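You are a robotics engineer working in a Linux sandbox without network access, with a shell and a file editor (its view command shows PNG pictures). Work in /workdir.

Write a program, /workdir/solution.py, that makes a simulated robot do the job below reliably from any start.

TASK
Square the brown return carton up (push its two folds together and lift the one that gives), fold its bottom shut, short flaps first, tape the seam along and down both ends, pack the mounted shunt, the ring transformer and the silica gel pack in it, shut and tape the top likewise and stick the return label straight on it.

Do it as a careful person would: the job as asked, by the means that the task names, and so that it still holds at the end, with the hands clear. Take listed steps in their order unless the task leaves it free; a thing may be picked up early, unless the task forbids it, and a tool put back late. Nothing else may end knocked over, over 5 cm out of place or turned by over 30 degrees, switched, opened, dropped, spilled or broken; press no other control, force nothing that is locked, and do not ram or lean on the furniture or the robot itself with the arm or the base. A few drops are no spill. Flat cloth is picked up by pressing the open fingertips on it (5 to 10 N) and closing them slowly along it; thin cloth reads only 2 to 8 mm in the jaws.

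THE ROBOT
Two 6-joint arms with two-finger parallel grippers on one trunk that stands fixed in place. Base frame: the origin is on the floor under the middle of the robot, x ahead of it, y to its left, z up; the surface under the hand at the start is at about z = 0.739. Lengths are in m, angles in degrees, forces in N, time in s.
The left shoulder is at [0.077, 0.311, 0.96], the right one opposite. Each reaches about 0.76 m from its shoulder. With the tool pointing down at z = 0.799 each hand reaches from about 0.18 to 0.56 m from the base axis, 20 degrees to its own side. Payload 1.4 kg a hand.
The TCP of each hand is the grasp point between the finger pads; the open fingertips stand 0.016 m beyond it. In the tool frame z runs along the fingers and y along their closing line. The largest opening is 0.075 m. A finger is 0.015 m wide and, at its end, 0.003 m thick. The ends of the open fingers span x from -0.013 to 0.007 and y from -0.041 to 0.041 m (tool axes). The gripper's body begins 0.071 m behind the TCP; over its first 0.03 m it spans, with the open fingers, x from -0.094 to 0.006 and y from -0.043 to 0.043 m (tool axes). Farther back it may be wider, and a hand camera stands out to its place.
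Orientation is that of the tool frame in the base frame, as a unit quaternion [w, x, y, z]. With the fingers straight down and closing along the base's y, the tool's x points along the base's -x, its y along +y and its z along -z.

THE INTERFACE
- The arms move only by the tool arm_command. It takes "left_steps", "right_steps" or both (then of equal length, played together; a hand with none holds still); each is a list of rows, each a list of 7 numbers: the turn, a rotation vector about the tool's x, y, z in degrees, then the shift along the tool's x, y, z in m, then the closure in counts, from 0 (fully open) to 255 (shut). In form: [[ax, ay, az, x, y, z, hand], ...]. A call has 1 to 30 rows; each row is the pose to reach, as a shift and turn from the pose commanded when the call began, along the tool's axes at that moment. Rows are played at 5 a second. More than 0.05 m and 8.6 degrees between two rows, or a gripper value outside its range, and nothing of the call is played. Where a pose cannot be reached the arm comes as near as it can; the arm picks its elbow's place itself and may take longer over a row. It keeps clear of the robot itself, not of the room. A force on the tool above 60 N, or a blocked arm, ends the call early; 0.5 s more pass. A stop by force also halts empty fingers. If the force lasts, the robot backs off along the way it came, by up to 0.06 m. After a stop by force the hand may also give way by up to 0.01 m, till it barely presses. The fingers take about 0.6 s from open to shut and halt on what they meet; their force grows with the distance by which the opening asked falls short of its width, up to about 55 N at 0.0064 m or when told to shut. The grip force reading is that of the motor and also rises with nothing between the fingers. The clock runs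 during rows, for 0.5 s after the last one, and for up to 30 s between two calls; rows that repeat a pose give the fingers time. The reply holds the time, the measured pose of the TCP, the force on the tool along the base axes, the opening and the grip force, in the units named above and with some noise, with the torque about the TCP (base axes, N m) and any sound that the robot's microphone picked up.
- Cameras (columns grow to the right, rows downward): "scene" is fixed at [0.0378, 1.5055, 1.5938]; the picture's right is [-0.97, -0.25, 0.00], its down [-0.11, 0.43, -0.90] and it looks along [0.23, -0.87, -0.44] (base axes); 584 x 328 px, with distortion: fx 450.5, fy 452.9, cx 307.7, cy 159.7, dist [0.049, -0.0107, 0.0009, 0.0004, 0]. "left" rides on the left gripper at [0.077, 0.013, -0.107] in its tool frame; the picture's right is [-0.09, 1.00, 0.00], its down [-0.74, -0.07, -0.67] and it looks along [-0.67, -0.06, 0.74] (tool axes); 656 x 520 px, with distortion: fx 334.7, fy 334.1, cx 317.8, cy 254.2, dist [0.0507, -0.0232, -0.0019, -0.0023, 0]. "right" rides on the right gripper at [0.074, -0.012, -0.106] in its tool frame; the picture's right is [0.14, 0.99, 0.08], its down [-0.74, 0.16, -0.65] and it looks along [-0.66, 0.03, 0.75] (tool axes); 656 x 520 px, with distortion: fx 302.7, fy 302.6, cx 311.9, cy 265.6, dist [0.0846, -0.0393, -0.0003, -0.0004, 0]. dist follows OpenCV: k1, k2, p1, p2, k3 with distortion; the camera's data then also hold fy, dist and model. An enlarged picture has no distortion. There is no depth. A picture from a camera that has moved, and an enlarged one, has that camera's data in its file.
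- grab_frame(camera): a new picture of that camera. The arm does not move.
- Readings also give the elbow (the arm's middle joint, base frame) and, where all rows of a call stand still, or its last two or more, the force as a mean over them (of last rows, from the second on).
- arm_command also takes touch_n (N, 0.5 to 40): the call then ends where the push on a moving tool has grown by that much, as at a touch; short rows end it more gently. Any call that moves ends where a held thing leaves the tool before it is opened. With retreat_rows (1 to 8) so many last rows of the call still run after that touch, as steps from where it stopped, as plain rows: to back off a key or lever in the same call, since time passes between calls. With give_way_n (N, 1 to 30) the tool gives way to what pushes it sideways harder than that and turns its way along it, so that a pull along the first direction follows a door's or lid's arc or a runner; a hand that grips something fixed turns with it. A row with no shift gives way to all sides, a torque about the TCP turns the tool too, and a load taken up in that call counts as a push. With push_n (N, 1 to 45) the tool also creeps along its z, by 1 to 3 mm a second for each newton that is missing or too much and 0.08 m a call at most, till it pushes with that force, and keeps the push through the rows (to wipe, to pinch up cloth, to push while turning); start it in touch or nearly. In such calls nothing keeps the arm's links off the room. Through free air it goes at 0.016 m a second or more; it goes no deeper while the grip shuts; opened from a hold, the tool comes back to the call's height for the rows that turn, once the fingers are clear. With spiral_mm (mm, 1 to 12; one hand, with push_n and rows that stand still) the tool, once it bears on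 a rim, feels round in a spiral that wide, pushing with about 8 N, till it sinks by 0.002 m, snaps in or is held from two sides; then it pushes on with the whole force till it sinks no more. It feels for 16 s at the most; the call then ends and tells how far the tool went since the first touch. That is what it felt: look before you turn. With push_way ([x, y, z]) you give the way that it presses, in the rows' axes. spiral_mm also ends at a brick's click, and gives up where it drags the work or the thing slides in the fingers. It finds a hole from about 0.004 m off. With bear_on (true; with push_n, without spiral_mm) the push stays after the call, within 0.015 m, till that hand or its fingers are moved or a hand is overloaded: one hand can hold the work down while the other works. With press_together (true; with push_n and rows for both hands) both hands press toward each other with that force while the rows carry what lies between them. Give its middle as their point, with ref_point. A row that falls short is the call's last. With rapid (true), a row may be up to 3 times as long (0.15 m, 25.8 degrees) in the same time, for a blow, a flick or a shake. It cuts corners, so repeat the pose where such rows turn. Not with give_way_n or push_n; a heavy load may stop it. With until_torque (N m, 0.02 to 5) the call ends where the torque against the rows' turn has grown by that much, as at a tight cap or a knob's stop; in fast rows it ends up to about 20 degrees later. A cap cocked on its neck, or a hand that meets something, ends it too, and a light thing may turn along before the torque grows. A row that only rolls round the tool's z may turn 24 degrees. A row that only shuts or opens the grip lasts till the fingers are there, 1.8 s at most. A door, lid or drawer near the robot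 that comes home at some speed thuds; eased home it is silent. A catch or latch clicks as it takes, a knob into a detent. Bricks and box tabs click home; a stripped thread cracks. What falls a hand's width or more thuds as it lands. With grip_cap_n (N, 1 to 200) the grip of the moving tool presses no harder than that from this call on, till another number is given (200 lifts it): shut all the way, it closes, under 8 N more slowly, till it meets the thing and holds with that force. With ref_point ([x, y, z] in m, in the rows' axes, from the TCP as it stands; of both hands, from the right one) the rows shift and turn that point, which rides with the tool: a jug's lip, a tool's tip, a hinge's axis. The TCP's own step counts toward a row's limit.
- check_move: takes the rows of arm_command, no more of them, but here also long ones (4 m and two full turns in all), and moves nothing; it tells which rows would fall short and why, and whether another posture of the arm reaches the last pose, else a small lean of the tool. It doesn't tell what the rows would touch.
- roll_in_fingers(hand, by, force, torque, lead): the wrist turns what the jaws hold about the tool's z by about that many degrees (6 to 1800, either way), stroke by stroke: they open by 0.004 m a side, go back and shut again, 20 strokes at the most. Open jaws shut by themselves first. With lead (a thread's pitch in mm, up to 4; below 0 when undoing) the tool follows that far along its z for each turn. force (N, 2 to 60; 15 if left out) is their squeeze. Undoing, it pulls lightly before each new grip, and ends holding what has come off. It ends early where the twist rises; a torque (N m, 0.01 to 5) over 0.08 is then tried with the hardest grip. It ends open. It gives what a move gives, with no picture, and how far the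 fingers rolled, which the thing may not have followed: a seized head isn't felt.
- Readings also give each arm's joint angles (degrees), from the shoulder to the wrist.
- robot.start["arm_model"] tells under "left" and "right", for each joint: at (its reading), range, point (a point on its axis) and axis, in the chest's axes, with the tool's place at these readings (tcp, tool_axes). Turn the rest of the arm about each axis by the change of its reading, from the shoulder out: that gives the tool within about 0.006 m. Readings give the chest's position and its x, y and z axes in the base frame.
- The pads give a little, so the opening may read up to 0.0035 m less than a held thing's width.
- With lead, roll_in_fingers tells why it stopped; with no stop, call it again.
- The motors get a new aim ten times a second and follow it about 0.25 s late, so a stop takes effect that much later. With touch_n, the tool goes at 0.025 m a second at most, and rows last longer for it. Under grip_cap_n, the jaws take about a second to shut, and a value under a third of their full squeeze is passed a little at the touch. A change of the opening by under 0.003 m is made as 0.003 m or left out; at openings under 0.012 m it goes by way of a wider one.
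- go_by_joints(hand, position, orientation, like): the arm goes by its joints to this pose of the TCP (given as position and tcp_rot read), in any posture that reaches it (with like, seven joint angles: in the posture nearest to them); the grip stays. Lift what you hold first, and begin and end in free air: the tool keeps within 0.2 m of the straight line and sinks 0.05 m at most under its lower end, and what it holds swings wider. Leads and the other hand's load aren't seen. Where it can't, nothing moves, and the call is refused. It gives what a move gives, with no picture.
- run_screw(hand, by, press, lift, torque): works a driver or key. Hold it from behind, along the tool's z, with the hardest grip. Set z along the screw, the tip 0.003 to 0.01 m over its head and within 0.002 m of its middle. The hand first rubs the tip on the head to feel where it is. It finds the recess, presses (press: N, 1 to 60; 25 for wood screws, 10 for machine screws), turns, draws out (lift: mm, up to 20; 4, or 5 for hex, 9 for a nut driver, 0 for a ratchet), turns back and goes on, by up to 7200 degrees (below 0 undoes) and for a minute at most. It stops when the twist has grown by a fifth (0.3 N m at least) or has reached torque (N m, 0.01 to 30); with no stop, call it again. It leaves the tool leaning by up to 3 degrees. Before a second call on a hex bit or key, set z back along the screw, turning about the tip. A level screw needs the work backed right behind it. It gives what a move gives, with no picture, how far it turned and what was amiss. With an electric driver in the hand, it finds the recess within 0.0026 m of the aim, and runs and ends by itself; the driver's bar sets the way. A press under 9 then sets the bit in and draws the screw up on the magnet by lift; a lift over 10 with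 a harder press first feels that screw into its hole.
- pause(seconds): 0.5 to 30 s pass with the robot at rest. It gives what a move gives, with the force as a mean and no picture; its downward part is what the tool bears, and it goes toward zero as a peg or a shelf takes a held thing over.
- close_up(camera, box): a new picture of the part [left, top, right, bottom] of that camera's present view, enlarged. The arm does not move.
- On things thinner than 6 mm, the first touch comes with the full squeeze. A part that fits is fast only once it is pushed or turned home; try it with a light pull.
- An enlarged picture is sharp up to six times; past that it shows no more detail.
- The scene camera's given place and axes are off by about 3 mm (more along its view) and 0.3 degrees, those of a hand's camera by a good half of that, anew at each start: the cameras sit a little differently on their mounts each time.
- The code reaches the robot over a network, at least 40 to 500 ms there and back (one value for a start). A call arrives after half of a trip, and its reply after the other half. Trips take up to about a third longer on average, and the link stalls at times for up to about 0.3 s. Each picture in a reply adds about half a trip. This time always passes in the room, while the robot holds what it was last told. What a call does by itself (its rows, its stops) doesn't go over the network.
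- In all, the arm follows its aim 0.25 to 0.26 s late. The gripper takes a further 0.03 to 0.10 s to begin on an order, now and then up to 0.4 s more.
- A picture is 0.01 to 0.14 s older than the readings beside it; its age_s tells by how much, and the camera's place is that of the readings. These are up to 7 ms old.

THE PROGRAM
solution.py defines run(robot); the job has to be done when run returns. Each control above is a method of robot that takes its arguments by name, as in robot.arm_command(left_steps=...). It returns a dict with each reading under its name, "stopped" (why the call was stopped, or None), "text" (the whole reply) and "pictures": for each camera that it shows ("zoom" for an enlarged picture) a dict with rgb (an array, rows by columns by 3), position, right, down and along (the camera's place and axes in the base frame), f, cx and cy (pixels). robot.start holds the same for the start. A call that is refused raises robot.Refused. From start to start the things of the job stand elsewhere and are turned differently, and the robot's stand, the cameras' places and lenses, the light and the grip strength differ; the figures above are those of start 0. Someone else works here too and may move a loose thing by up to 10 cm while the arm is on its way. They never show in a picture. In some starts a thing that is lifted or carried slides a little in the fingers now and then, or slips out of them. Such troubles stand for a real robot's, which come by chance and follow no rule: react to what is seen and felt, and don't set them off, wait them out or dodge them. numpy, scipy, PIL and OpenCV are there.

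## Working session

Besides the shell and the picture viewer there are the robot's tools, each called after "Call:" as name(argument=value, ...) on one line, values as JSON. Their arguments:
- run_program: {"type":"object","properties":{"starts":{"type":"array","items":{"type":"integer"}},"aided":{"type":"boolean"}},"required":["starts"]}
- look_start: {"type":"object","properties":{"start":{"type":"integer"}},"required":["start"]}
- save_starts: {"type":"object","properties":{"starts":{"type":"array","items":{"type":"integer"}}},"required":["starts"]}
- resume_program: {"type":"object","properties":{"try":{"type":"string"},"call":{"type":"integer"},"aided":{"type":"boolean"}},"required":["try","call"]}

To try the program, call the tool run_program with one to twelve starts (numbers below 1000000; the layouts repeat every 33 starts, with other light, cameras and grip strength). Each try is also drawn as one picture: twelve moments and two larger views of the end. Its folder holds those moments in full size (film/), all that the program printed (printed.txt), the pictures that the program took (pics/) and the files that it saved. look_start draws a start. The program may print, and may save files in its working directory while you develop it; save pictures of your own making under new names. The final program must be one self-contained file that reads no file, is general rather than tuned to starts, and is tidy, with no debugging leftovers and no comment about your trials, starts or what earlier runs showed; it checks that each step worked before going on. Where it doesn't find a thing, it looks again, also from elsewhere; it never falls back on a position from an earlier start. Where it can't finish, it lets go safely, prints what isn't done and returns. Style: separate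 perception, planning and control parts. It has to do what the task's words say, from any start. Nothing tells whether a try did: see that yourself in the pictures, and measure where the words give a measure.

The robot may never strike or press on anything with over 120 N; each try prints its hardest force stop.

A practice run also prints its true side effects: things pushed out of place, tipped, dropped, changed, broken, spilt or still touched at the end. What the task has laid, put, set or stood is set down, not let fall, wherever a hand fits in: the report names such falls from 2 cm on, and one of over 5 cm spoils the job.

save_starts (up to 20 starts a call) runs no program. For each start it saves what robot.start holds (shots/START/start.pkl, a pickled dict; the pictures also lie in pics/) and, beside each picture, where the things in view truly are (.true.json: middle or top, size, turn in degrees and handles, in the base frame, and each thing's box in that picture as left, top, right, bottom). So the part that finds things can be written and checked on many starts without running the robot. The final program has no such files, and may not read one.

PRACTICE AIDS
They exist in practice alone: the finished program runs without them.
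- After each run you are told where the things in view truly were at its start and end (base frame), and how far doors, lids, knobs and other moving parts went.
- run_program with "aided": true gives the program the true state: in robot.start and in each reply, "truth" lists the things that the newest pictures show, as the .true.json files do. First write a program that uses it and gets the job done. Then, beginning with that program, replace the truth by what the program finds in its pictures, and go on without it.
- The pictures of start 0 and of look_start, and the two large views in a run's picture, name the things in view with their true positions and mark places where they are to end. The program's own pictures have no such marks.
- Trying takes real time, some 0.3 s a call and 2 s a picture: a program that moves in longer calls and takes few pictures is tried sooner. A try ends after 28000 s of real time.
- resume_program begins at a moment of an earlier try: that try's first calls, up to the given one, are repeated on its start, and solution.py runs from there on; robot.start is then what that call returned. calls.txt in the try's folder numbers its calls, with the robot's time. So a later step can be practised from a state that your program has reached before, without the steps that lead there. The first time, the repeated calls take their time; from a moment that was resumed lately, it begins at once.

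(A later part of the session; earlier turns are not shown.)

```bash
cd /workdir && sed -n 330,547p src/f_plans.py
```

```text
        """The flap's angle, and how far from its hinge the fingertips are."""
        line = arm.pose(TIP - 0.003 * Z) - self.hinge - drift
        inward, up = -line @ self.out, line[2]
        radius = max(np.hypot(inward, up), 0.01)
        return wrap(np.degrees(np.arctan2(inward, up) + np.arcsin(0.006 / radius)) - 90) + 90, radius


def plan_short_flap(cell, side):
    """The hand that folds a short flap, its push, and the other hand's pinch on the near long flap."""
    carton = cell.carton
    hand, near = 'left' if carton.outward(side)[1] > 0 else 'right', carton.side(-X, (0, 2))
    push = Push(carton.squared(near), side, 160, 0.045,
                0.03 * carton.outward(near) * (carton.upper_flaps()[4 - side] < 70), 0.03 + 0.11 * abs(cosd(carton.opening)))
    pinch, lean, along, others = flap_pinches(carton.folded([near], -1), near, SIDE[hand] * np.array([.05, .07, .085]))
    options = {hand: push.options(cell, hand), OTHER[hand]: Options(
        cell.bot[OTHER[hand]], Pose.row([pinch + 0.045 * Z] + [pinch] * 6), cell.room('carton'), others,
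        np.abs(SIDE[hand] * lean - 45) / 60 - 10 * np.abs(along), 0.04, [-s.force * [1, 1, 0] for s in push.stages()[1]], bare=0)}
    ranks = best_pair(options)
    push.choose(options[hand].index[ranks[hand]])
    return hand, push, options[OTHER[hand]].ways[ranks[OTHER[hand]]]


LONG_FLAP_OPENINGS = {'left': 0, 'right': FULL_OPENING}


def plan_long_flap(cell, side):
    """The hand that folds a long flap, its push, and the other hand's way to back the opposite wall.

    If the flap on that wall is folded already, the other hand presses on it instead."""
    carton, out = cell.carton, -cell.carton.outward(side)
    hand, folded = 'left' if out @ carton.lid(ASLANT).R[:, 1] < 0 else 'right', carton.upper_flaps()[2 - side] > 40
    push, press = Push(carton, side, 93, LONG_FLAP_OPENINGS[hand]), -10.0 * folded * Z
    opening, arm = LONG_FLAP_OPENINGS[OTHER[hand]], cell.bot[OTHER[hand]]
    spin, lean, tilt = grid((0, 180), range(10, 71, 5), [0]) if opening else grid(range(0, 360, 30), range(10, 61, 10), range(-45, 46, 15))
    pose = tips(carton.panels.C[2 - side] + HALF_HEIGHT[0] * Z + (0.012 * Z - 0.02 * out if folded else 0.005 * out - 0.012 * Z),
                rot(np.cross(Z, out), lean) @ rot(out, tilt) @ frame(-Z, x=out) @ rot(Z, spin))
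    arm.carry(point=TIP)
    options = {hand: push.options(cell, hand), arm.hand: Options(
        arm, Pose.row([pose + 0.03 * unit(out + 2 * folded * Z)] + [pose] * 6), cell.room('carton'), carton.panels,
        np.abs(lean - 35) / 100, opening, [press - s.force * [1, 1, 0] for s in push.stages()[1]], bare=0.025)}
    ranks = best_pair(options)
    push.choose(options[hand].index[ranks[hand]])
    way = options[arm.hand].ways[ranks[arm.hand]]
    return hand, push, (way[0], way[1], Step(way[1], force=press))


def seam_of(carton):
    """The middle of the shut seam, with x the way the tape is laid."""
    return carton.lid(ASLANT + 180) + CARD / 2 * Z


def plan_hold(cell, opening, force):
    """The left fingers come down astride the seam and hold both long flaps."""
    seam = seam_of(cell.carton)
    lean, spin = grid((26, 32, 38), (0, 180))
    ways = Pose.row([seam * tips([0.04, 0, z], rot(Y, lean) @ DOWN @ rot(Z, spin)) for z in (0.078, 0.033, 0.002)])
    options = Options(cell.bot['left'], ways, cell.room('carton'), cost=np.abs(lean - 32) / 30, opening=opening,
                      forces=np.outer([0, .5, 1], -force * Z))
    return best_of([(options,)], 'hold the flaps down')[0].ways[0]


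def gun_at(x, z, tilt):
    """The gun in the seam's frame with its roller at a point; at tilt 0 its nose points down."""
    return Pose([x, 0, z], rot(Y, float(tilt)) @ np.column_stack([-Z, -X, Y])) * Pose(-ROLLER)


FAR_TILT, TAPE_DOWN = 48, 0.057


def taping_scores(grips):
    """The gun is held with the hand's camera toward its nose and the fingers leaning a little that way."""
    lean = np.degrees(np.arcsin(grips.held.R[:, 0, 2]))
    fit = (grips.askew == 0) & (grips.held.R[:, 0, 0] > 0) & (np.abs(lean - 10) < 6)
    return np.where(fit, 5 - np.abs(lean - 10) / 8, -np.inf)


def plan_steady(cell, seam, grip, force):
    """Where the left fingertip holds the carton, on the laid tape and clear of the gun."""
    stages = [(.098, .012, 20), (.104, .017, 36), (.136, .018, FAR_TILT), (.126, -.016, FAR_TILT), (.126, -TAPE_DOWN, 30)]
    pushes = np.array([[0, 0, -6], [0, 0, 0], [0, 0, 0], [-6, 0, 0], [-6, 0, 0]]) @ seam.R.T
    gun = seam * Pose.row([gun_at(*stage) for stage in stages]) * grip
    x, y, way, dip, spin = grid((-.07, -.055, -.04), (-.008, -.02), range(70, 151, 8), range(25, 56, 5), range(0, 360, 20))
    tip = seam * tips(vectors(x, y, .003), rot(Z, way) @ rot(Y, 90 + dip) @ rot(Z, spin))
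    options = {'right': Options(cell.bot['right'], gun[None], cell.room('carton'), opening=0.022, forces=pushes),
               'left': Options(cell.bot['left'], Pose.row([tip + 0.04 * Z] + [tip] * 4), cell.room('carton'), cell.carton.panels,
                               -30 * y - dip / 60, forces=np.outer([0, 1, 1, 1, 1], -force * Z) - pushes * [1, 1, 0], bare=0.02, keep=1200)}
    return tip[options['left'].index[best_pair(options, 0.06)['left']]]


def plan_tip_over(cell, force):
    """Two finger pads take the long walls near a top corner and tip the carton over its far short edge.

    Gives each hand's way and pad, the direction from the right pad to the left one, and the carton's motion."""
    carton = cell.carton
    start = Pose(carton.middle, carton.lid(ASLANT).R)
    local, left = carton.panels.at(start.inverse()), start.R[:, 1]
    shares = np.array([0, 0, .17, .33, .5, .67, .83, 1, 1])
    gaps = np.array([.025, 0, 0, 0, 0, 0, 0, 0, .025])
    edge = np.array([LENGTH / 2 + CARD, 0, cell.table - start.p[2]])
    way = [start * (Pose().turned(rot(Y, 90 * s), edge) - 0.2 * min(1.7 * s, 1) * X) for s in shares]
    tilt, roll, lag, finger = grid((40, 50, 60, 70), range(-100, 21, 10), (0, 15, 30, 45), (1, -1))
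    pads, options = TIP + np.outer(finger, Y) * FULL_OPENING / 2, {}
    for hand, s in SIDE.items():
        ways = Pose.row([w * Pose([-.09, s * (.091 + gap), .034], rot(Y, roll + lag * ramp(share, .17, .67) - 90 * share)
                                  @ rot(X, -s * tilt) @ frame(-Z, y=s * Y) @ rot(Z, 90 - 90 * finger)) * Pose(-pads)
                         for w, gap, share in zip(way, gaps, shares)])
        cell.bot[hand].carry(point=TIP)
        options[hand] = Options(cell.bot[hand], ways, cell.room('carton'), [local.at(w) for w in way], -lag / 150,
                                FULL_OPENING, np.outer(gaps == 0, -s * force * left), bare=0)
    plans = {hand: (options[hand].ways[rank] - 0.012 * SIDE[hand] * left, pads[options[hand].index[rank]])
             for hand, rank in best_pair(options).items()}
    return plans, left, way[-1] * start.inverse()


def carton_walls(cell):
    return cell.carton.panels[[0, 1, 2, 3, 8, 9, 10, 11]]


def carton_floor(cell):
    return cell.carton.lid(ACROSS) - (HALF_HEIGHT[0] + HALF_HEIGHT[1] - CARD / 2) * Z


SLOTS = {SHUNT: (-.035, .05), RING: (.07, -.012), SILICA: (-.015, -.02)}


def plan_packing(cell, thing, grips):
    """How well each grip can put a thing into the carton, near its slot and beside the others, and the tool's pose."""
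    floor, balls, slot = carton_floor(cell), thing.balls(), SLOTS[thing.name]
    x, y, lean, roll, yaw = grid(np.linspace(-.025, .025, 11), np.linspace(0, -.024, 7) * np.sign(slot[1]),
                                 range(5, 31, 5), (0, 6, 12, 18), (0, 180))
    tools = floor * tips(vectors(slot[0] + x, slot[1] + y, .012), rot(X, roll) @ rot(Z, yaw) @ frame(-Z, x=X) @ rot(Y, lean), 0)
    options = Options(cell.bot[thing.hand], Pose.row([tools + 0.215 * Z + 0.015 * unit(arm_base(thing.hand) - floor.p) * [1, 1, 0], tools]), cell.room('carton', 'table', thing.name),
                      carton_walls(cell), roll / 36 + np.abs(y) / (0.008 if thing.name == SHUNT else 0.015), thing.width() + 0.01, keep=len(x) // 12)
    tools = tools[options.index][:, None]
    places = tools * grips.held[:grips.square].inverse()
    rise = floor.p[2] - places[:, :, None](thing.build.boxes.corners().reshape(-1, 3) * thing.scale)[..., 2].min(2)
    beside, inside = ((boxes.distance(places[:, :, None](balls[:, :3])) - balls[:, 3]).min(2) for boxes in (cell.contents(), cell.carton.panels[:4]))
    pitch = np.abs(places.R[..., 2] @ floor.R[:, 0])
    scores = options.score[:, None] + 2 * merit(beside + 0.003, 0.012) + np.minimum(inside, 0) / 0.006
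    scores -= 10 * pitch + np.abs(floor.local(places.p)[..., 0] - slot[0]) / 0.018
    scores = np.where((pitch < 0.2) & grips.possible[:grips.square] & (options.margins[:, :1] > 3), scores, -np.inf)
    k = np.arange(len(grips.cost)) % grips.square
    best = scores.argmax(0)[k]
    return scores[best, k], tools[best, 0] + np.outer(rise[best, k], Z)


def plan_descent(cell, hand, pose, opening):
    """A way down into the carton that keeps as far from its walls as can be."""
    balls = np.vstack([gripper_balls(opening), cell.bot[hand].load_balls])
    x, y = grid(*[np.linspace(-.036, .036, 25)] * 2)
    way = [pose]
    for height in (0.02, 0.045, 0.075, 0.11, 0.15, 0.215):
        poses = pose + vectors(x, y, height)
        q = cell.bot[hand].model.joints(poses)
        centres, radii = arm_balls(cell.bot[hand].model, q, balls)
        gap = np.minimum(((carton_walls(cell) + cell.contents()).distance(centres) - radii).min(1), 0.02)
        way.append(poses[np.argmax(gap + np.minimum(joint_margin(q), 4) - 0.15 * norm((poses.p - way[-1].p)[:, :2]))])
    return way[::-1]


class LabelPlan:
    """A pinch on the label's overhang with which it can be peeled off and laid along one of the top flaps."""

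    OPENING = 0.05

    def __init__(self, cell, label):
        arm = cell.bot[label.hand]
        first, skew, self.dip, self.slant, self.spin, side, turn = grid(
            range(0, 51, 10), (-15, 0, 15), (35, 45, 55), range(-50, 51, 10), (0, 180), (1, -1), (90, -90))
        self.place = seam_of(cell.carton) * Pose(vectors(0, 0.031 * side, 0), rot(Z, turn))
        self.pinch, self.way_in = label.pose * self.tool(first, 0, 0.014 * sind(first), skew), label.pose.R[:, 1]
        peel = Options(arm, Pose.row(self.peeling()), cell.room(LABEL), label.boxes(),
                       np.abs(first - 20) / 60 + np.abs(self.slant) / 100 + np.abs(skew) / 40, self.OPENING, keep=len(first))
        lay = Options(arm, Pose.row(self.laying() + [self.parting(*stage) for stage in self.PARTING]), cell.room('carton'),
                      cell.carton.panels, self.dip / 80, 0.012, keep=len(first))
        scores = peel.scores + lay.scores
        if not np.isfinite(scores.max()):
            raise Failure('the label cannot be taken to the carton')
        for name in ('dip', 'slant', 'spin', 'place', 'pinch'):
            setattr(self, name, getattr(self, name)[scores.argmax()])

    def tool(self, dip, y, z, skew=0.0):
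        axes = rot(Z, skew) @ rot(X, -dip) @ rot(Z, self.slant - skew) @ frame(Y, y=Z) @ rot(Z, self.spin)
        return tips(vectors(0, y - 0.043, z), axes, 0)

    def balls(self):
        """Balls that fill the label as it hangs from the fingers, in the tool frame."""
        x, y = grid((-0.022, 0.022), (-0.02, 0.01, 0.04))
        return np.column_stack([self.tool(0.0, 0, 0).local(vectors(x, y, 0)), 0.016 + 0 * x])

    def peeling(self):
        """The fingers come on level, one above the label and one below."""
        return [self.pinch - 0.045 * self.way_in, self.pinch, self.pinch + 0.1 * Z]

    def laying(self):
        """The free end comes down first."""
        y, z = 0.1 - 0.1 * cosd(self.dip + 10), 0.1 * sind(self.dip + 10)
        return [self.place * self.tool(self.dip, *at) for at in ((y, z + 0.025), (y, z), (0.009, 0.04), (0.002, 0.018))]

    PARTING = ((85, .012, .018, 0), (95, .045, .012, .035), (105, .045, 0, .035), (105, .045, 0, FULL_OPENING), (95, .045, .05, FULL_OPENING))

    def parting(self, dip, y, z, opening):
        """The finger on the printed side is at this point, while the one on the glue draws off."""
        return self.place * self.tool(float(dip), y, z) * Pose(np.multiply.outer(-cosd(self.spin) * opening / 2, Y))


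def plan_dabs(cell, place, force):
    """Fingertip presses along the label, between two poses above its ends."""
    plans = []
    for hand in HANDS:
        lean, way, spin = grid((0, 15, 30), range(0, 360, 60), range(0, 360, 45))
        dabs = [place * tips([0, y, 0.003], rot(Z, way) @ rot(Y, lean) @ rot(Z, spin) @ DOWN) for y in np.linspace(0.048, -0.048, 7)]
        ways = Pose.row([dabs[0] + 0.04 * Z] + dabs + [dabs[-1] + 0.04 * Z])
        plans.append((Options(cell.bot[hand], ways, cell.room('carton'), cost=lean / 50, forces=-force * Z), hand))
    options, hand = best_of(plans, 'press the label on')
    return hand, options.ways[0]
```

```bash
cd /workdir && cat src/i_handling.py src/k_job.py
```

```text
# ======================================================================== control: handling loose things


def load(arm, thing):
    """Note that a hand holds a thing."""
    balls, grip = thing.balls(), thing.grip
    middle = grip.local(balls[:, :3].mean(0))
    arm.carry(np.column_stack([grip.local(balls[:, :3]), balls[:, 3]]), thing.build.weight, middle,
              grip.local(ROLLER) if thing.name == GUN else middle)


def holds(cell, thing):
    """Tell by the fingers' opening whether a thing is in the hand. If not, it is taken to lie below."""
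    arm = cell.bot[thing.hand]
    if 0.7 * thing.width() < arm.opening < thing.width() + 0.012:
        return True
    if thing.grip is not None:
        pose = arm.pose * thing.grip.inverse()
        thing.pose = Pose([*pose.p[:2], thing.home.p[2]], rot(Z, heading(pose.R[:, 0])))
    thing.grip, thing.lost = None, True
    arm.carry()
    return False


def check_hold(cell, thing):
    if not holds(cell, thing):
        raise Failure('the %s is not in the hand' % thing.name)


def pick(cell, thing, grips, k):
    """Take a thing from the table. Tells whether it still lay where it was expected."""
    bot, hand = cell.bot, thing.hand
    bot.grip(hand, closure(grips.opening))
    cell.travel(hand, thing.pose * grips.taken[k] + 0.07 * Z)
    if not cell.glance(thing):
        before = thing.pose
        cell.see(thing)
        if norm(thing.pose.p - before.p) > 0.012 or thing.pose.angle_to(before) > 8:
            return False
        cell.travel(hand, thing.pose * grips.taken[k] + 0.07 * Z)
    pose = thing.pose * grips.taken[k]
    bot.go(hand, pose + 0.04 * Z, pose, pace=0.01)
    bot.settle(hand)
    bot.grip(hand, SHUT, thing.build.squeeze)
    check_hold(cell, thing)
    thing.grip = grips.held[k]
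    load(bot[hand], thing)
    bot.go(hand, pose + 0.07 * Z, pace=0.01)
    check_hold(cell, thing)
    return True


def set_down(cell, thing, pose, way_out, gap):
    """Lower what a hand holds till it rests, open by a gap and draw back."""
    bot, hand = cell.bot, thing.hand
    check_hold(cell, thing)
    bot.go(hand, pose + 0.003 * Z, pace=0.008)
    bot[hand].carry()
    bot.go(hand, pose)
    bot.grip(hand, closure(bot[hand].opening + gap))
    thing.pose, thing.grip = pose * thing.grip.inverse(), None
    bot.go(hand, *way_out)


def put(cell, thing, place):
    pose = place * thing.grip
    cell.travel(thing.hand, pose + 0.06 * Z)
    set_down(cell, thing, pose, [pose + 0.07 * Z], 0.025)


def slide(cell, ways, force):
    """Fingertips press down at the second pose of their ways and draw what lies there along. Gives how far they got."""
    bot = cell.bot
    bot.move({hand: [way[1], Step(way[1], force=-force * Z), *way[2:-1]] for hand, way in ways.items()}, pace=0.008)
    for last in (False, False, False, False, True):
        lags = {hand: (way[-2].p - bot[hand].pose.p) * [1, 1, 0] for hand, way in ways.items()}
        if last or max(map(norm, lags.values())) < 0.007:
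            break
        bot.move({hand: [bot[hand].goal + np.clip(0.7 * lag, -0.012, 0.012)] for hand, lag in lags.items()}, pace=0.004)
    bot.move({hand: [way[-2] - lags[hand], Step(way[-2] - lags[hand], force=0 * Z), way[-1]] for hand, way in ways.items()}, pace=0.008)
    return np.mean([way[-2].p - lags[hand] - way[1].p for hand, way in ways.items()], 0)


def slide_with(cell, hand, way, opening, force):
    cell.bot.grip(hand, closure(opening))
    cell.travel(hand, way[0])
    cell.bot.settle(hand)
    cell.bot.settle(hand, way[1], 0.003)
    return slide(cell, {hand: way}, force)


def pull(cell, thing, force=4.0):
    thing.lost = True
    thing.pose = thing.pose + 0.8 * slide_with(cell, thing.hand, *plan_pull(cell, thing, force), force)
    cell.see(thing)


def make_ready(cell, thing, grips, wanted, zone=Boxes()):
    """Bring a thing to lie outside a zone and so that one of the wanted grips can take it. Gives that grip."""
    for _ in range(6):
        now = grip_scores(cell, thing, grips)
        if np.isfinite((now + wanted).max()) and not in_zone(thing, zone):
            return (now + wanted).argmax()
        if np.isfinite(now.max()):
            k, place = plan_parking(cell, thing, grips, now, wanted, zone)
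            if pick(cell, thing, grips, k):
                put(cell, thing, place)
        else:
            pull(cell, thing)
    raise Failure('the %s cannot be brought within reach' % thing.name)


def fetch(cell, thing, grips, wanted):
    """Take a thing with one of the wanted grips, and give that."""
    for _ in range(3):
        k = make_ready(cell, thing, grips, wanted)
        if pick(cell, thing, grips, k):
            return k
    raise Failure('the %s does not stay in its place' % thing.name)


def clear_zone(cell, zone):
    """Move the goods and the gun out of a zone."""
    for thing in sorted(cell.things.values(), key=lambda t: norm(t.pose.p - arm_base(t.hand))):
        if thing.name != LABEL and in_zone(thing, zone):
            grips = Grips(thing)
            make_ready(cell, thing, grips, upright_scores(grips), zone)


def let_go(cell):
    """Stop pressing, draw both hands back and put down what they hold."""
    bot = cell.bot
    bot.pause(1.0)
    held = [thing for thing in cell.things.values() if thing.grip is not None and holds(cell, thing)]
    busy = [arm for arm in bot.arms.values() if not arm.idle]
    for arm in busy:
        arm.bearing, arm.aim = False, np.clip(arm.q, JOINT_LOW + 1, JOINT_HIGH - 1)
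    if busy:
        bot.move({arm.hand: [Step(arm.goal, force=0 * Z)] for arm in busy})
    for arm in busy:
        if all(thing.hand != arm.hand for thing in held):
            arm.carry()
            bot.grip(arm.hand, min(arm.grip, closure(arm.opening + 0.025)))
        bot.go(arm.hand, plan_retreat(cell, arm.hand))
        arm.idle = True
    for thing in held:
        put(cell, thing, plan_putting(cell, thing))
        bot[thing.hand].idle = True


def look_anew(cell):
    if cell.things:
        cell.see_carton()
    for thing in [thing for thing in cell.things.values() if thing.lost]:
        if thing.name in GOODS and cell.carton.upper_end == TOP and cell.find_inside(thing):
            cell.note_packed(thing)
        else:
            cell.see(thing)


# ======================================================================== the job


def pack(cell, name):
    if name in cell.packed:
        return
    bot, thing, hand = cell.bot, cell.things[name], BUILDS[name].hand
    set_up(cell, TOP, PACKING)
    grips = Grips(thing)
    scores, poses = plan_packing(cell, thing, grips)
    pose = poses[fetch(cell, thing, grips, np.where(scores > scores.max() - 1.2, 2 * scores, -np.inf))]
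    way = plan_descent(cell, hand, pose, thing.width() + 0.01)
    cell.travel(hand, way[0])
    cell.check_carton(hand)
    check_hold(cell, thing)
    bot.go(hand, *way[1:-1], pace=0.01)
    set_down(cell, thing, pose, way[-2::-1], 0.01)
    thing.lost = True
    cell.see_carton()
    if not cell.find_inside(thing):
        print('The %s was set down in the carton, but is not seen clearly there.' % name)
    cell.note_packed(thing)


def lay_label(cell):
    bot, label, hand = cell.bot, cell.things[LABEL], BUILDS[LABEL].hand
    bot[hand].carry()
    cell.see(label)
    plan = LabelPlan(cell, label)
    before, at, above = plan.peeling()
    bot.grip(hand, closure(plan.OPENING))
    cell.travel(hand, before)
    bot.settle(hand)
    bot.settle(hand, at)
    bot.grip(hand, SHUT)
    bot.go(hand, above, pace=0.006)
    cell.rest(OTHER[hand])
    way = plan.laying()
    bot[hand].carry(plan.balls())
    cell.travel(hand, way[0])
    bot[hand].carry()
    bot.settle(hand)
    bot.go(hand, *way[1:], pace=0.006)
    parting = [Step(plan.parting(*stage), grip=closure(stage[3])) for stage in plan.PARTING]
    bot.go(hand, *parting[:-1], pace=0.006, hold=3)
    bot.go(hand, parting[-1], pace=0.006)
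    cell.see_carton()


def find_label(cell):
    """Where the label lies on the carton, or None."""
    top = seam_of(cell.carton).p
    for hand in HANDS * 2:
        sighting = find_thing(STUCK_LABEL, [cell.watch(hand, top, 0.32)], top[2], top, 0.1)
        if sighting and sighting.visible > 0.85:
            return sighting.pose
    return None


def press_label(cell, place, force=4.0):
    for arm in cell.bot.arms.values():
        arm.carry(point=TIP)
    hand, dabs = plan_dabs(cell, place, force)
    approach(cell, hand, dabs[0], 0)
    for dab in dabs[1:-1]:
        cell.bot.go(hand, dab + 0.012 * Z, dab, Step(dab, force=-force * Z), Step(dab, force=0 * Z), dab + 0.012 * Z, pace=0.008)
    cell.bot.go(hand, dabs[-1])
    cell.see_carton()


def stick_label(cell):
    place = find_label(cell)
    if place is None:
        lay_label(cell)
        place = find_label(cell)
    if place is None:
        raise Failure('the label is not on the carton')
    press_label(cell, place)


def put_gun_back(cell, force=6.0):
    """Lay the gun where it was found, after sliding the carton out of the way if need be."""
    gun, carton = cell.things[GUN], cell.carton
    if norm(gun.pose.p - gun.home.p) > 0.02 or gun.pose.angle_to(gun.home) > 15:
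        lack = 0.1 - carton.panels.distance(gun.home(gun.balls()[:, :3])).min()
        if lack > 0.02:
            way = plan_slide(cell, 'left', (lack + 0.02) * Y, force)
            cell.expect(carton.moved(Pose(slide_with(cell, 'left', way, 0, force))))
        grips = Grips(gun)
        wanted, places = plan_return(cell, gun, grips)
        put(cell, gun, places[fetch(cell, gun, grips, wanted)])
    cell.rest(*HANDS)


STEPS = (('find the things', Workcell.survey),
         ('square the carton up', square_up),
         ('fold the short bottom flaps', fold_short_flaps, BOTTOM),
         ('fold the long bottom flaps', fold_long_flaps, BOTTOM),
         ('tape the bottom', tape_seam),
         ('turn the carton over', set_up, TOP, PACKING),
         *(('pack the ' + name, pack, name) for name in GOODS),
         ('fold the short top flaps', fold_short_flaps, TOP),
         ('fold the long top flaps', fold_long_flaps, TOP),
         ('tape the top', tape_seam),
         ('stick the label on', stick_label),
         ('put the tape gun back', put_gun_back))


def attempt(cell, name, step, *arguments):
    """Do one step. After a failure let go, look anew and try again. Tells whether it was done."""
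    for k in range(5):
        try:
            if k:
                let_go(cell)
                look_anew(cell)
            step(cell, *arguments)
            return True
        except Exception as failure:
            print('Trouble while trying to %s: %s.' % (name, failure))
    return False


def run(robot):
    cell = Workcell(robot)
    for k, step in enumerate(STEPS):
        if not attempt(cell, *step):
            attempt(cell, 'let go', let_go)
            print('Not done: %s.' % ', '.join(name for name, *_ in STEPS[k:]))
            return
    print('The carton is packed, taped and labelled.')
```

```bash
cd /workdir && sed -n 60,272p src/b_models.py
```

```text
class ArmModel:
    """Where the tool and its camera truly are for given readings.

    The parameters are joint zeros (6), shift (3) and tilt (2) of the arm's base, the wrist's sag (1),
    and shift (3) and turn (3) of the camera on its bracket."""

    SPREAD = np.array([1, 1, 1, 2, 2.5, 3, .007, .005, .005, .25, .25, .35, .002, .002, .003, .2, .2, .2])
    MEAN = 0.4 * np.eye(18)[11]

    def __init__(self, hand, mount):
        self.hand, self.mount, self.x = hand, mount, self.MEAN.copy()

    def _errors(self, q):
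        pitch = q[..., 1] + q[..., 2] + q[..., 3] - 90
        return self.x[:6] + (self.x[11] * cosd(pitch) * (0.76 + 0.48 * sind(q[..., 4])))[..., None] * np.eye(6)[3]

    def _base(self):
        base = arm_base(self.hand)
        return Pose().turned(turn_matrix([*self.x[9:11], 0]), base) + self.x[6:9]

    def chain(self, q):
        base = self._base()
        p, R, points, axes = forward(self.hand, q + self._errors(q))
        return base(p), base.R @ R, base(points), axes @ base.R.T

    def tool(self, q):
        return Pose(*self.chain(q)[:2])

    def as_read(self):
        """The arm as the robot itself takes it to be."""
        model = ArmModel(self.hand, self.mount)
        model.x = 0 * self.x
        return model

    def camera_mount(self):
        return self.mount * Pose(self.x[12:15], turn_matrix(self.x[15:18]))

    def joints(self, poses):
        """Readings at which the tool truly has these poses."""
        read = self._base().inverse() * (poses if isinstance(poses, Pose) else Pose.row(poses))
        q = inverse(self.hand, read.p, read.R)
        return q - self._errors(q)


FINGER_HULL = np.array([[.006, 0, .016], [-.009, 0, .016], [.006, .003, .016], [-.009, .003, .016], [.006, .012, -.02],
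                        [-.04, .012, -.02], [-.055, 0, -.035], [.006, .026, -.052], [-.098, .026, -.054],
                        [-.098, 0, -.054], [.006, 0, -.07], [.006, .026, -.07], [-.098, 0, -.07], [-.098, .026, -.07]])
FINGER_BALLS = np.array([[.002, .0015, .013, .003], [-.005, .0015, .013, .003], [.001, .003, .002, .005],
                         [-.015, .003, .002, .005], [-.001, .005, -.014, .007], [-.018, .005, -.014, .007],
                         [-.031, .004, -.016, .006], [-.004, .009, -.035, .011], [-.025, .009, -.035, .011],
                         [-.046, .007, -.037, .009], [-.007, .013, -.058, .014], [-.033, .013, -.058, .014],
                         [-.058, .013, -.058, .014], [-.084, .011, -.062, .013]])
BODY_BALLS = np.array([[x, y, -.079, .014] for x in (-.007, -.032, -.057, -.082) for y in (-.032, 0, .032)]
                      + [[-.044, 0, -z, .033] for z in (.11, .14, .17)]
                      + [[0, 0, -.135, .011], [.025, 0, -.13, .011], [.05, 0, -.125, .013], [.085, 0, -.12, .026]])


def gripper_hulls(opening):
    """Convex parts of the gripper in the tool frame."""
    fingers = [(FINGER_HULL + Y * opening / 2) * [1, s, 1] for s in (-1, 1)]
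    return fingers + [corners([-.098, -.05, -.09], [.008, .05, -.062]), corners([-.08, -.04, -.19], [-.01, .04, -.085])]


def gripper_balls(opening):
    """Balls (x, y, z, radius) that fill the gripper, in the tool frame."""
    fingers = [(FINGER_BALLS + [0, opening / 2, 0, 0]) * [1, s, 1, 1] for s in (-1, 1)]
    return np.vstack(fingers + [BODY_BALLS])


def arm_balls(model, q, tool_balls):
    """Centres and radii of balls that fill the tool and the arm, for joint angles (..., 6)."""
    p, R, points, axes = model.chain(q)
    shoulder, elbow, wrist, centre = (points[..., k, :] for k in (1, 2, 3, 4))
    up = SIDE[model.hand] * axes[..., 4, :]
    links = [centre + 0.048 * up, centre, wrist, (wrist + centre) / 2 + 0.03 * up, elbow, (shoulder + elbow) / 2]
    forearm = unit(FOREARM[0] * (wrist - elbow) + FOREARM[2] * np.cross(axes[..., 2, :], wrist - elbow))
    links += [wrist - length * forearm for length in (0.055, 0.11, 0.16)] + [wrist - 0.2 * forearm - 0.024 * axes[..., 2, :]]
    radii = [.04, .037, .042, .035, .05, .045, .042, .042, .042, .06]
    centres = np.concatenate([p[..., None, :] + tool_balls[:, :3] @ np.swapaxes(R, -1, -2), np.stack(links, -2)], -2)
    return centres, np.concatenate([tool_balls[:, 3], radii])


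LENGTH, WIDTH, FLAP, CARD = 0.22, 0.15, 0.076, 0.004
HALF_HEIGHT = (0.0556, 0.0517)
FLAP_INSET = (0.002, 0.004)


def carton_panels(opening, flaps=np.zeros(8)):
    """The carton's panels about the middle of its front wall, with y toward the top.

    Walls 0-3 (front, right, back, left), their bottom flaps 4-7 and their top flaps 8-11."""
    parts, hinge = [None] * 12, np.array([-LENGTH / 2, 0, CARD / 2])
    for k, (angle, length) in enumerate(((0, LENGTH), (opening, WIDTH), (180, LENGTH), (180 + opening, WIDTH))):
        R, half = rot(Y, -float(angle)), HALF_HEIGHT[k % 2]
        centre = hinge + R @ [length / 2, 0, -CARD / 2]
        hinge = hinge + length * R[:, 0]
        parts[k] = centre, R, [length / 2, half, CARD / 2]
        for end, s in enumerate((-1, 1)):
            F = R @ rot(X, s * float(flaps[4 * end + k]))
            parts[4 + 4 * end + k] = (centre + s * half * Y + s * FLAP / 2 * F[:, 1], F,
                                      [length / 2 - FLAP_INSET[k % 2], FLAP / 2, CARD / 2])
    return Boxes(*zip(*parts))


BOTTOM, TOP = 0, 1


class Carton:
    """The pose of the carton's front wall, how far its walls are opened, and the angles of its flaps."""

    def __init__(self, pose, opening=2.0, flaps=np.zeros(8)):
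        self.pose, self.opening, self.flaps = pose, opening, np.array(flaps, float)
        self.panels = carton_panels(opening, flaps).at(pose)
        self.middle = self.panels.C[:4].mean(0)
        self.upper_end = None if abs(pose.R[2, 1]) < 0.7 else int(pose.R[2, 1] > 0)

    def moved(self, motion):
        return Carton(motion * self.pose, self.opening, self.flaps)

    def slide(self, place, turn):
        """The level motion that turns the carton and brings its middle over a place."""
        return Pose().turned(rot(Z, turn), self.middle) + (place - self.middle) * [1, 1, 0]

    def resting(self, table):
        return self.moved(Pose((table - self.panels.corners()[..., 2].min()) * Z))

    def can_shear(self):
        return self.opening > 20 and self.flaps[0] < 75

    def sheared(self, opening):
        other = Carton(self.pose, opening, self.flaps)
        return other.moved(other.slide(self.middle, 0.0))

    def squared(self, side):
        """The same with its walls square and this one in its place."""
        square = Carton(self.pose, 90, self.flaps)
        return square.moved(Pose(self.panels.C[side] - square.panels.C[side]))

    def folded(self, sides, angle):
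        """The same with these flaps of the upper end at another angle."""
        flaps = self.flaps.copy()
        flaps[4 * self.upper_end + np.array(sides)] = angle
        return Carton(self.pose, self.opening, flaps)

    def upper_flaps(self):
        return self.flaps[4 * self.upper_end:][:4]

    def standing_sides(self):
        return [side for side in (0, 2) if self.upper_flaps()[side] < 25]

    def outward(self, side):
        return -self.panels.R[side, :, 2]

    def side(self, way, among=range(4)):
        return max(among, key=lambda k: self.outward(k) @ way)

    def lid(self, yaw):
        """The middle of the upper end, with x along the seam as near as possible to a heading."""
        x = self.pose.R[:, 0] * np.sign(cosd(heading(self.pose.R[:, 0]) - yaw))
        return Pose(self.middle + HALF_HEIGHT[0] * Z, frame(Z, x=x))


SHUNT, RING, SILICA, GUN, LABEL = 'mounted shunt', 'ring transformer', 'silica gel pack', 'tape gun', 'return label'
GOODS = (SHUNT, RING, SILICA)
ROLLER = np.array([.1415, -.0505, 0])


def ring_of_balls(x, y, z, radius, ball):
    return [[x + radius * cosd(a), y + radius * sind(a), z, ball] for a in range(0, 360, 60)]


class Build:
    """A kind of loose thing: its boxes and balls, its weight, and where, how wide and how hard it is gripped."""

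    def __init__(self, hand, boxes, balls=(), weight=0.0, spot=np.zeros(3), width=0.0, squeeze=200, turns=(0,), shifts=(0,)):
        self.hand, self.boxes, self.balls = hand, sum((Boxes.between(*b) for b in boxes), Boxes()), np.reshape(balls, (-1, 4))
        self.weight, self.spot, self.width, self.squeeze = weight, np.array(spot), width, squeeze
        self.turns, self.shifts = turns, shifts


BUILDS = {
    SHUNT: Build('left', [([-.0625, -.018, 0], [.0625, .018, .031])], [[x, 0, .016, .019] for x in np.linspace(-.048, .048, 5)],
                 2.0, [0, 0, .006], .036, 40),
    RING: Build('left', [([-.028, -.028, 0], [.028, .028, .037]), ([-.019, .024, 0], [.019, .044, .037])],
                ring_of_balls(0, 0, .018, .01, .02) + [[0, .028, .018, .02]], 1.5, [0, 0, .008], .056, 30, (50, 70, 90, 110, 130)),
    SILICA: Build('left', [([-.0425, -.026, 0], [.0425, .026, .028])],
                  [[x, y, .014, .016] for x in (-.028, 0, .028) for y in (-.012, .012)], 0.5, [0, 0, .008], .052, 6,
                  shifts=(0, -.02, .02)),
    GUN: Build('right', [([-.154, -.029, -.022], [-.02, -.006, .022]), ([-.02, -.046, -.029], [.088, .062, .029]),
                         ([.088, -.063, -.029], [.154, -.02, .027])],
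               [[x, -.0175, 0, .024] for x in (-.135, -.1, -.065, -.03)] + ring_of_balls(.034, .008, 0, .028, .031)
               + [[.105, -.04, 0, .027], [.135, -.045, 0, .027]], 4.2, [-.05, -.0175, -.0115], .022),
    LABEL: Build('right', [([-.06, -.04, -.075], [.06, .085, 0]), ([-.038, -.057, -.004], [.038, -.04, 0])])}


class Thing:
    """A loose thing as it was last seen or put. `grip` is the tool's pose on it while it is held."""

    def __init__(self, name, pose, scale=1.0):
        self.name, self.build, self.hand = name, BUILDS[name], BUILDS[name].hand
        self.pose, self.home, self.scale, self.grip, self.lost = pose, pose, scale, None, False

    def boxes(self):
        boxes = self.build.boxes
        return Boxes(boxes.C * self.scale, boxes.R, boxes.H * self.scale).at(self.pose)

    def balls(self):
        return self.build.balls * self.scale

    def width(self):
        return self.build.width * self.scale
```

```bash
cd /workdir && ls; ls tries | tail -15; ls tries/068_start67 | grep -v '^view_\|^snap_' | head -40; ls tries/068_start67/film; cat dev/e1.py; cat dev/hooks.py
```

```text
__pycache__
bak
dev
old
pics
runs
shots
solution.py
src
start0



LIMIT=4200
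SNAP={'open_walls','hold_shut','up_the_wall','down_the_wall','cut','tip_over'}
def extra(cell):
    def held(tag):
        def f(r,n,*a,**k):
            for t in cell.things.values():
                if t.grip is not None and not DRY:
                    v=cell.bot.look(t.hand); P=true_thing(cell,t.name,v.n); E=cell.bot[t.hand].pose*t.grip.inverse()
                    log('HELD',tag,t.name,P and (E.local(P.p)*1e3).round())
        return f
    spy_on(globals(),'hold_shut',held('hold')); spy_on(Taping,'cut',held('cut'))
    def pulling(c,ways,f):
        if not DRY and any(f.name=='pull' for f in traceback.extract_stack()):
            h=list(ways)[0]; c.bot.look(h); snap('pull',at=c.bot[h].pose.p,r=.12)
    spy_on(globals(),'slide',before=pulling)


# ---- dev hooks
import pickle, io, os, time, traceback, sys
np.set_printoptions(precision=3,suppress=True,linewidth=190)
DRY=__name__=='sol'; CELL=[None]; RESUME={}; STOP_AFTER=99; LIMIT=1e9; SNAP=set(); TRIES=None; KEEP=[]
_print=print
def print(*a,**k):
    e=sys.exc_info()[1]
    if e is not None and not isinstance(e,Failure) and 'file' not in k: _print('EXC',repr(e)[:80],[(f.name,f.lineno) for f in traceback.extract_tb(e.__traceback__) if f.name!='w'][1:9])
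    if 'file' not in k and CELL[0] and str(a[0]).startswith('Trouble'): log('TROUBLE',*a)
    _print(*a,**k)
class TimeLimit(BaseException): pass
def log(*a):
    spy=CELL[0].bot.robot
    with open('log.txt','a') as f: print('%d t%.0f'%(spy.n,spy.time),*a,file=f)
class Spy:
    def __init__(s,robot):
        s.r=robot; s.start=robot.start; s.Refused=robot.Refused; s.truth={}; s.fresh={}; s.n=0; s.log=[]; s.time=0; s.said={}; s.note(robot.start)
        s.scene=robot.start.get('pictures',{}).get('scene')
    def note(s,o):
        if o.get('truth') is not None and o.get('pictures'):
            s.fresh={t['name'].replace('brown return carton ',''):dict(t,n=s.n) for t in o['truth']}; s.truth.update(s.fresh)
        s.time=o.get('time',s.time)
        if not s.n: return o
        for k in o:
            if k not in('text','pictures','truth','stopped') and not k.startswith(('left_','right_','chest','time','arm_model','taken')) and 'allow a turn' not in k and 'of its own' not in k and 'stopped in row' not in k and 'stops so far' not in k: log('NOTE',k[:100],str(o[k])[:120])
        if o.get('stopped'): log('STOP',o['stopped'][:150])
        return o
    def __getattr__(s,k):
        f=getattr(s.r,k)
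        def g(**kw):
            if s.time>LIMIT: raise TimeLimit()
            s.n+=1; o=s.note(f(**kw)); s.log.append((s.n,k,[x.name for x in traceback.extract_stack() if x.name not in('g','w','run','attempt')][-7:],kw,{a:b for a,b in o.items() if a not in('pictures','truth')})); return o
        return g
class _P(pickle.Pickler):
    def persistent_id(s,o):
        if isinstance(o,Spy): return '@robot'
        if isinstance(o,Build): return '#'+[k for k,b in BUILDS.items() if b is o][0]
        if isinstance(o,type) and globals().get(o.__name__) is o and o.__module__==Spy.__module__: return o.__name__
def dump(o,name):
    with open(name,'wb') as f: _P(f).dump(o)
def undump(path,spy=None):
    class U(pickle.Unpickler):
        def persistent_load(s,k): return spy if k=='@robot' else BUILDS[k[1:]] if k[0]=='#' else globals()[k]
    return U(open(path,'rb')).load()
def checkpoint(cell,k):
    spy=cell.bot.robot; cell.bot.pause(0.5); dump((cell,k,spy.truth,spy.n,spy.scene),'%d.ckpt'%k)
    pickle.dump(spy.log,open('log.pkl','wb'))
    with open('ckpts.txt','a') as f: print(k,spy.n,spy.time,*cell.bot['left'].q,*cell.bot['right'].q,file=f)
PANEL_NAMES=['brown return carton','right wall','back wall','left wall']+[w+' '+e+' flap' for e in('bottom','top') for w in('front','right','back','left')]
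TRUE_NAME={GUN:'red tape gun'}
def true_carton(cell,since=0):
    spy=cell.bot.robot; F={k:t for k,t in spy.truth.items() if t['n']>=since}
    ks=[i for i,k in enumerate(PANEL_NAMES) if k in F]
    if len(ks)<3: return None
    op=[F[k]['now'] if k!='back wall' else 180-F[k]['now'] for k in PANEL_NAMES[1:4] if k in F]; op=op[0] if op else spy.truth['left wall']['now']
    fl=np.array([spy.truth.get(k,{}).get('now',0.) for k in PANEL_NAMES[4:]]); A=carton_panels(op,fl).C[ks]; B=np.array([F[PANEL_NAMES[i]]['centre'] for i in ks])
    R=Rotation.align_vectors(B-B.mean(0),A-A.mean(0))[0].as_matrix()
    return Carton(getattr(cell,'gauge',Pose())*Pose(B.mean(0)-R@A.mean(0),R),op,fl)
def true_thing(cell,name,since=0):
    T=cell.bot.robot.truth.get(TRUE_NAME.get(name,name))
    if not T or T['n']<since: return None
    P=getattr(cell,'gauge',Pose())*Pose(T['centre'],rot(Z,T['yaw']))
    return P*Pose(-.008*Y) if name==RING else P
def cs(c): return '%s yaw %.0f up %s op %.0f fl %s'%(c.middle.round(3),heading(c.pose.R[:,0]),c.upper_end,c.opening,c.flaps.round().astype(int))
def cerr(c,t): return 'no truth' if t is None else 'ERR %s r %s op %.1f fl %s'%(((c.middle-t.middle)*1e3).round().astype(int),turn_vector(c.pose.R@t.pose.R.T).round(1),c.opening-t.opening,(c.flaps-t.flaps).round().astype(int))
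def terr(cell,name,pose,since):
    t=true_thing(cell,name,since); return 'no truth' if t is None else 'ERR %s %.1f'%(((pose.p-t.p)*1e3).round()[:2],wrap(heading(pose.R[:,0])-heading(t.R[:,0]),180 if name in(SHUNT,SILICA) else 360))
def slim(v): return dict(camera=v.camera,jpg=cv2.imencode('.png',v.rgb)[1],f=v.f,c=v.c,dist=v.dist,pose=v.pose,free=cv2.imencode('.png',v.free)[1],grey=v.grey,tint=v.tint,joints=v.joints)
def fat(d):
    v=View(d['camera'],dict(rgb=cv2.imdecode(d['jpg'],1),f=d['f'][0],fy=d['f'][1],cx=d['c'][0],cy=d['c'][1],dist=d['dist']),d['pose'],d['joints']); v.free=cv2.imdecode(d['free'],0); v.balance(d['grey'],d['tint']); return v
def snap(tag,at=None,r=.25,cam='scene'):
    cell=CELL[0]; spy=cell.bot.robot
    if DRY: return
    if cam=='scene':
        c=spy.scene; v=View('scene',c,camera_pose(c)); p=cell.carton.middle+.03*Z if at is None else at; H,W=c['rgb'].shape[:2]
        u,w=v.project(p); k=min(W/2-1,(H/2-1)/.7,c['f']/v.depth(p)*r); u=np.clip(u,k,W-1-k); w=np.clip(w,k*.7,H-1-k*.7)
        o=spy.close_up(camera='scene',box=[int(a) for a in(u-k,w-k*.7,u+k,w+k*.7)])['pictures']['zoom']
    else: o=spy.grab_frame(camera=cam)['pictures'][cam]
    cv2.imwrite('snap_%04d_%s.jpg'%(spy.n,tag),o['rgb'][...,::-1]); t=true_carton(cell,spy.n); log('SNAP',tag,cs(t) if t else '')
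def spy_on(owner,name,after=None,before=None):
    f=owner[name] if isinstance(owner,dict) else getattr(owner,name)
    def w(*a,**k):
        n=CELL[0].bot.robot.n+1
        if before: before(*a,**k)
        try: r=f(*a,**k)
        except Failure as e: log('FAIL',name,e); raise
        if after: after(r,n,*a,**k)
        if name in SNAP: snap(name)
        return r
    if isinstance(owner,dict): owner[name]=w
    else: setattr(owner,name,w)
def install():
    G=globals()
    def looked(v,n,bot,cam,box=None):
        v.n=n
        if not DRY: dump((slim(v),CELL[0].carton,true_carton(CELL[0],n),{k:true_thing(CELL[0],k,n) for k in BUILDS},{h:(bot[h].pose,bot[h].opening) for h in HANDS},CELL[0].things),'view_%04d.pkl'%n)
    spy_on(Control,'look',looked)
    def gauge(r,n,cell,*a):
        cell.gauge=Pose(); t=true_carton(cell)
        if t: cell.gauge=cell.carton.pose*t.pose.inverse()
        log('CAL',len(cell.bot.calibration.sightings),cerr(cell.carton,t))
    if not DRY: spy_on(Workcell,'calibrate',gauge)
    spy_on(Workcell,'lay_out',lambda r,n,c,d,h,l:log('DESK',d.p,heading(d.R[:,0]),h,'leaflet',l.p))
    spy_on(G,'find_flat_carton',lambda r,n,*a:log('FLAT',r and cerr(Carton(r),true_carton(CELL[0]))))
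    spy_on(G,'fit_carton',lambda r,n,views,*a,**k:log('FIT',[v.n for v in views],'%.2f/%d'%(r[1].share,r[1].count),cerr(r[0],true_carton(CELL[0],views[0].n))))
    spy_on(Workcell,'see_carton',lambda r,n,c,*a,**k:log('CARTON',cs(c.carton)))
    def sighted(tag,name,s,views): log(tag,name,[v.n for v in views[-2:]],s and '%s %.0f m %.2f v %.2f s %.2f %s'%(s.pose.p[:2],heading(s.pose.R[:,0]),s.match,s.visible,s.scale,terr(CELL[0],name,s.pose,0)))
    spy_on(G,'find_thing',lambda r,n,name,views,*a:name==FLAT or sighted('FIND',{PACKED_SHUNT:SHUNT,STUCK_LABEL:LABEL}.get(name,name),r,views))
    spy_on(G,'confirm_thing',lambda r,n,t,v:sighted('GLANCE',t.name,r,[v]))
    spy_on(G,'taped_share',lambda r,n,*a:log('TAPED',r))
    spy_on(Control,'grip',lambda r,n,b,h,v,*a:v==SHUT and r>.001 and log('GRIP',h,r))
    spy_on(G,'best_of',lambda r,n,p,what:log('PLAN',what,r[0].margins[0].round(),[x for x in r[1:] if isinstance(x,str)]))
    spy_on(G,'best_pair',lambda r,n,o,*a:log('PAIR',traceback.extract_stack()[-3].name,*[o[h].margins[r[h]].round() for h in HANDS],'gap %.0f'%(1e3*o['right'].gap)))
    spy_on(G,'plan_parking',lambda r,n,c,t,*a:log('PARK',t.name,r[1].p[:2],round(heading(r[1].R[:,0]))))
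    def descent(r,n,c,h,pose,w):
        f=carton_floor(c); t=[t for t in c.things.values() if t.grip is not None][0]; P=pose*t.grip.inverse(); b=t.balls(); ce,ra=arm_balls(c.bot[h].model,c.bot[h].model.joints(r),gripper_balls(w))
        log('PACK',f.local(P.p)*1e3,'z',pose.R[:,2]@f.R,'tilt %.0f beside %.0f'%(np.degrees(np.arccos(min(1,P.R[2,2]))),1e3*min(1,(c.contents().distance(P(b[:,:3]))-b[:,3]).min())),'gaps',(1e3*(carton_walls(c).distance(ce)-ra).min(1)).round(),'m %.0f'%joint_margin(c.bot[h].model.joints(r)).min())
    spy_on(G,'plan_descent',descent)
    spy_on(G,'plan_flat_place',lambda r,n,c:log('FLATPLACE',c.carton.pose.p[:2],round(heading(c.carton.pose.R[:,0])),r.pose.p[:2],round(heading(r.pose.R[:,0]))))
    if not DRY: spy_on(Push,'read',lambda r,n,p,arm,d:log(' push',arm.hand,'%.0f r %.0f F %.1f'%(r[0],r[1]*1e3,norm(arm.force)),np.round(np.multiply(d,1e3))))
    def rolled(r,n,t,*a,**k): arm=t.bot['right']; log(' roll',a[:3],(t.seam.local(arm.pose(arm.point))*1e3).round(),(arm.exerted()@t.seam.R).round(1))
    if not DRY: spy_on(Taping,'roll',rolled)
    def went(r,n,b,h,*a,**k):
        if any(f.name=='height_at' for f in traceback.extract_stack()): log(' pin',(CELL[0].carton.pose.local(b[h].pose(TIP))*1e3).round(1))
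    spy_on(Control,'go',went); spy_on(G,'slide',lambda r,n,c,w,f:log(' slid',r*1e3,[(x[-2].p-x[1].p)*1e3 for x in w.values()]))
    for name in 'pick put pull drag_flat open_walls lead_by_flaps tip_over bend hold_shut steady set_down let_go press_label pinch approach'.split():
        spy_on(G,name,before=None if name in('pinch','approach') else lambda *a,name=name,**k:log('>'+name,*[x.name if isinstance(x,Thing) else x for x in a if isinstance(x,(str,Thing))]))
    for name in('up_the_wall','along_the_seam','down_the_wall','cut'): spy_on(Taping,name)
def run(robot):
    spy=Spy(robot); first=0; t0=time.time(); cell=None
    if robot.start['time']>1:
        q=np.concatenate([inverse(h,read_pose(robot.start,h).p,read_pose(robot.start,h).R) for h in HANDS]); import glob
        c=[(norm(np.array(l.split()[3:],float)-q)+abs(float(l.split()[2])-robot.start['time'])/50,f[:-9]+l.split()[0]+'.ckpt') for f in sorted(glob.glob('/workdir/runs/*/ckpts.txt')) for l in open(f)]
        cell,first,truth,spy.n,spy.scene=undump(min(c)[1],spy); spy.truth={**truth,**spy.truth}; cell.bot._take(robot.start); print('RESUME',min(c))
    CELL[0]=cell=cell or Workcell(spy); install(); extra(cell)
    try:
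        for k in range(first,min(len(STEPS),STOP_AFTER+1)):
            log('=====',k,STEPS[k][0])
            if not attempt(cell,*STEPS[k]):
                print('FAILED',k,STEPS[k][0]); attempt(cell,'let go',let_go)
                if k not in(6,7,8,12): break
            checkpoint(cell,k+1)
        else: print('DONE')
    except (Exception,TimeLimit) as e:
        print('ERROR',repr(e),[(f.name,f.lineno) for f in traceback.extract_tb(e.__traceback__) if f.name!='w'][1:9])
    print('real %.0f cpu %.0f'%(time.time()-t0,time.process_time())); pickle.dump(spy.log,open('log.pkl','wb'))
def extra(cell): passls: cannot access 'tries': No such file or directory
ls: cannot access 'tries/068_start67': No such file or directory
ls: cannot access 'tries/068_start67/film': No such file or directory
```

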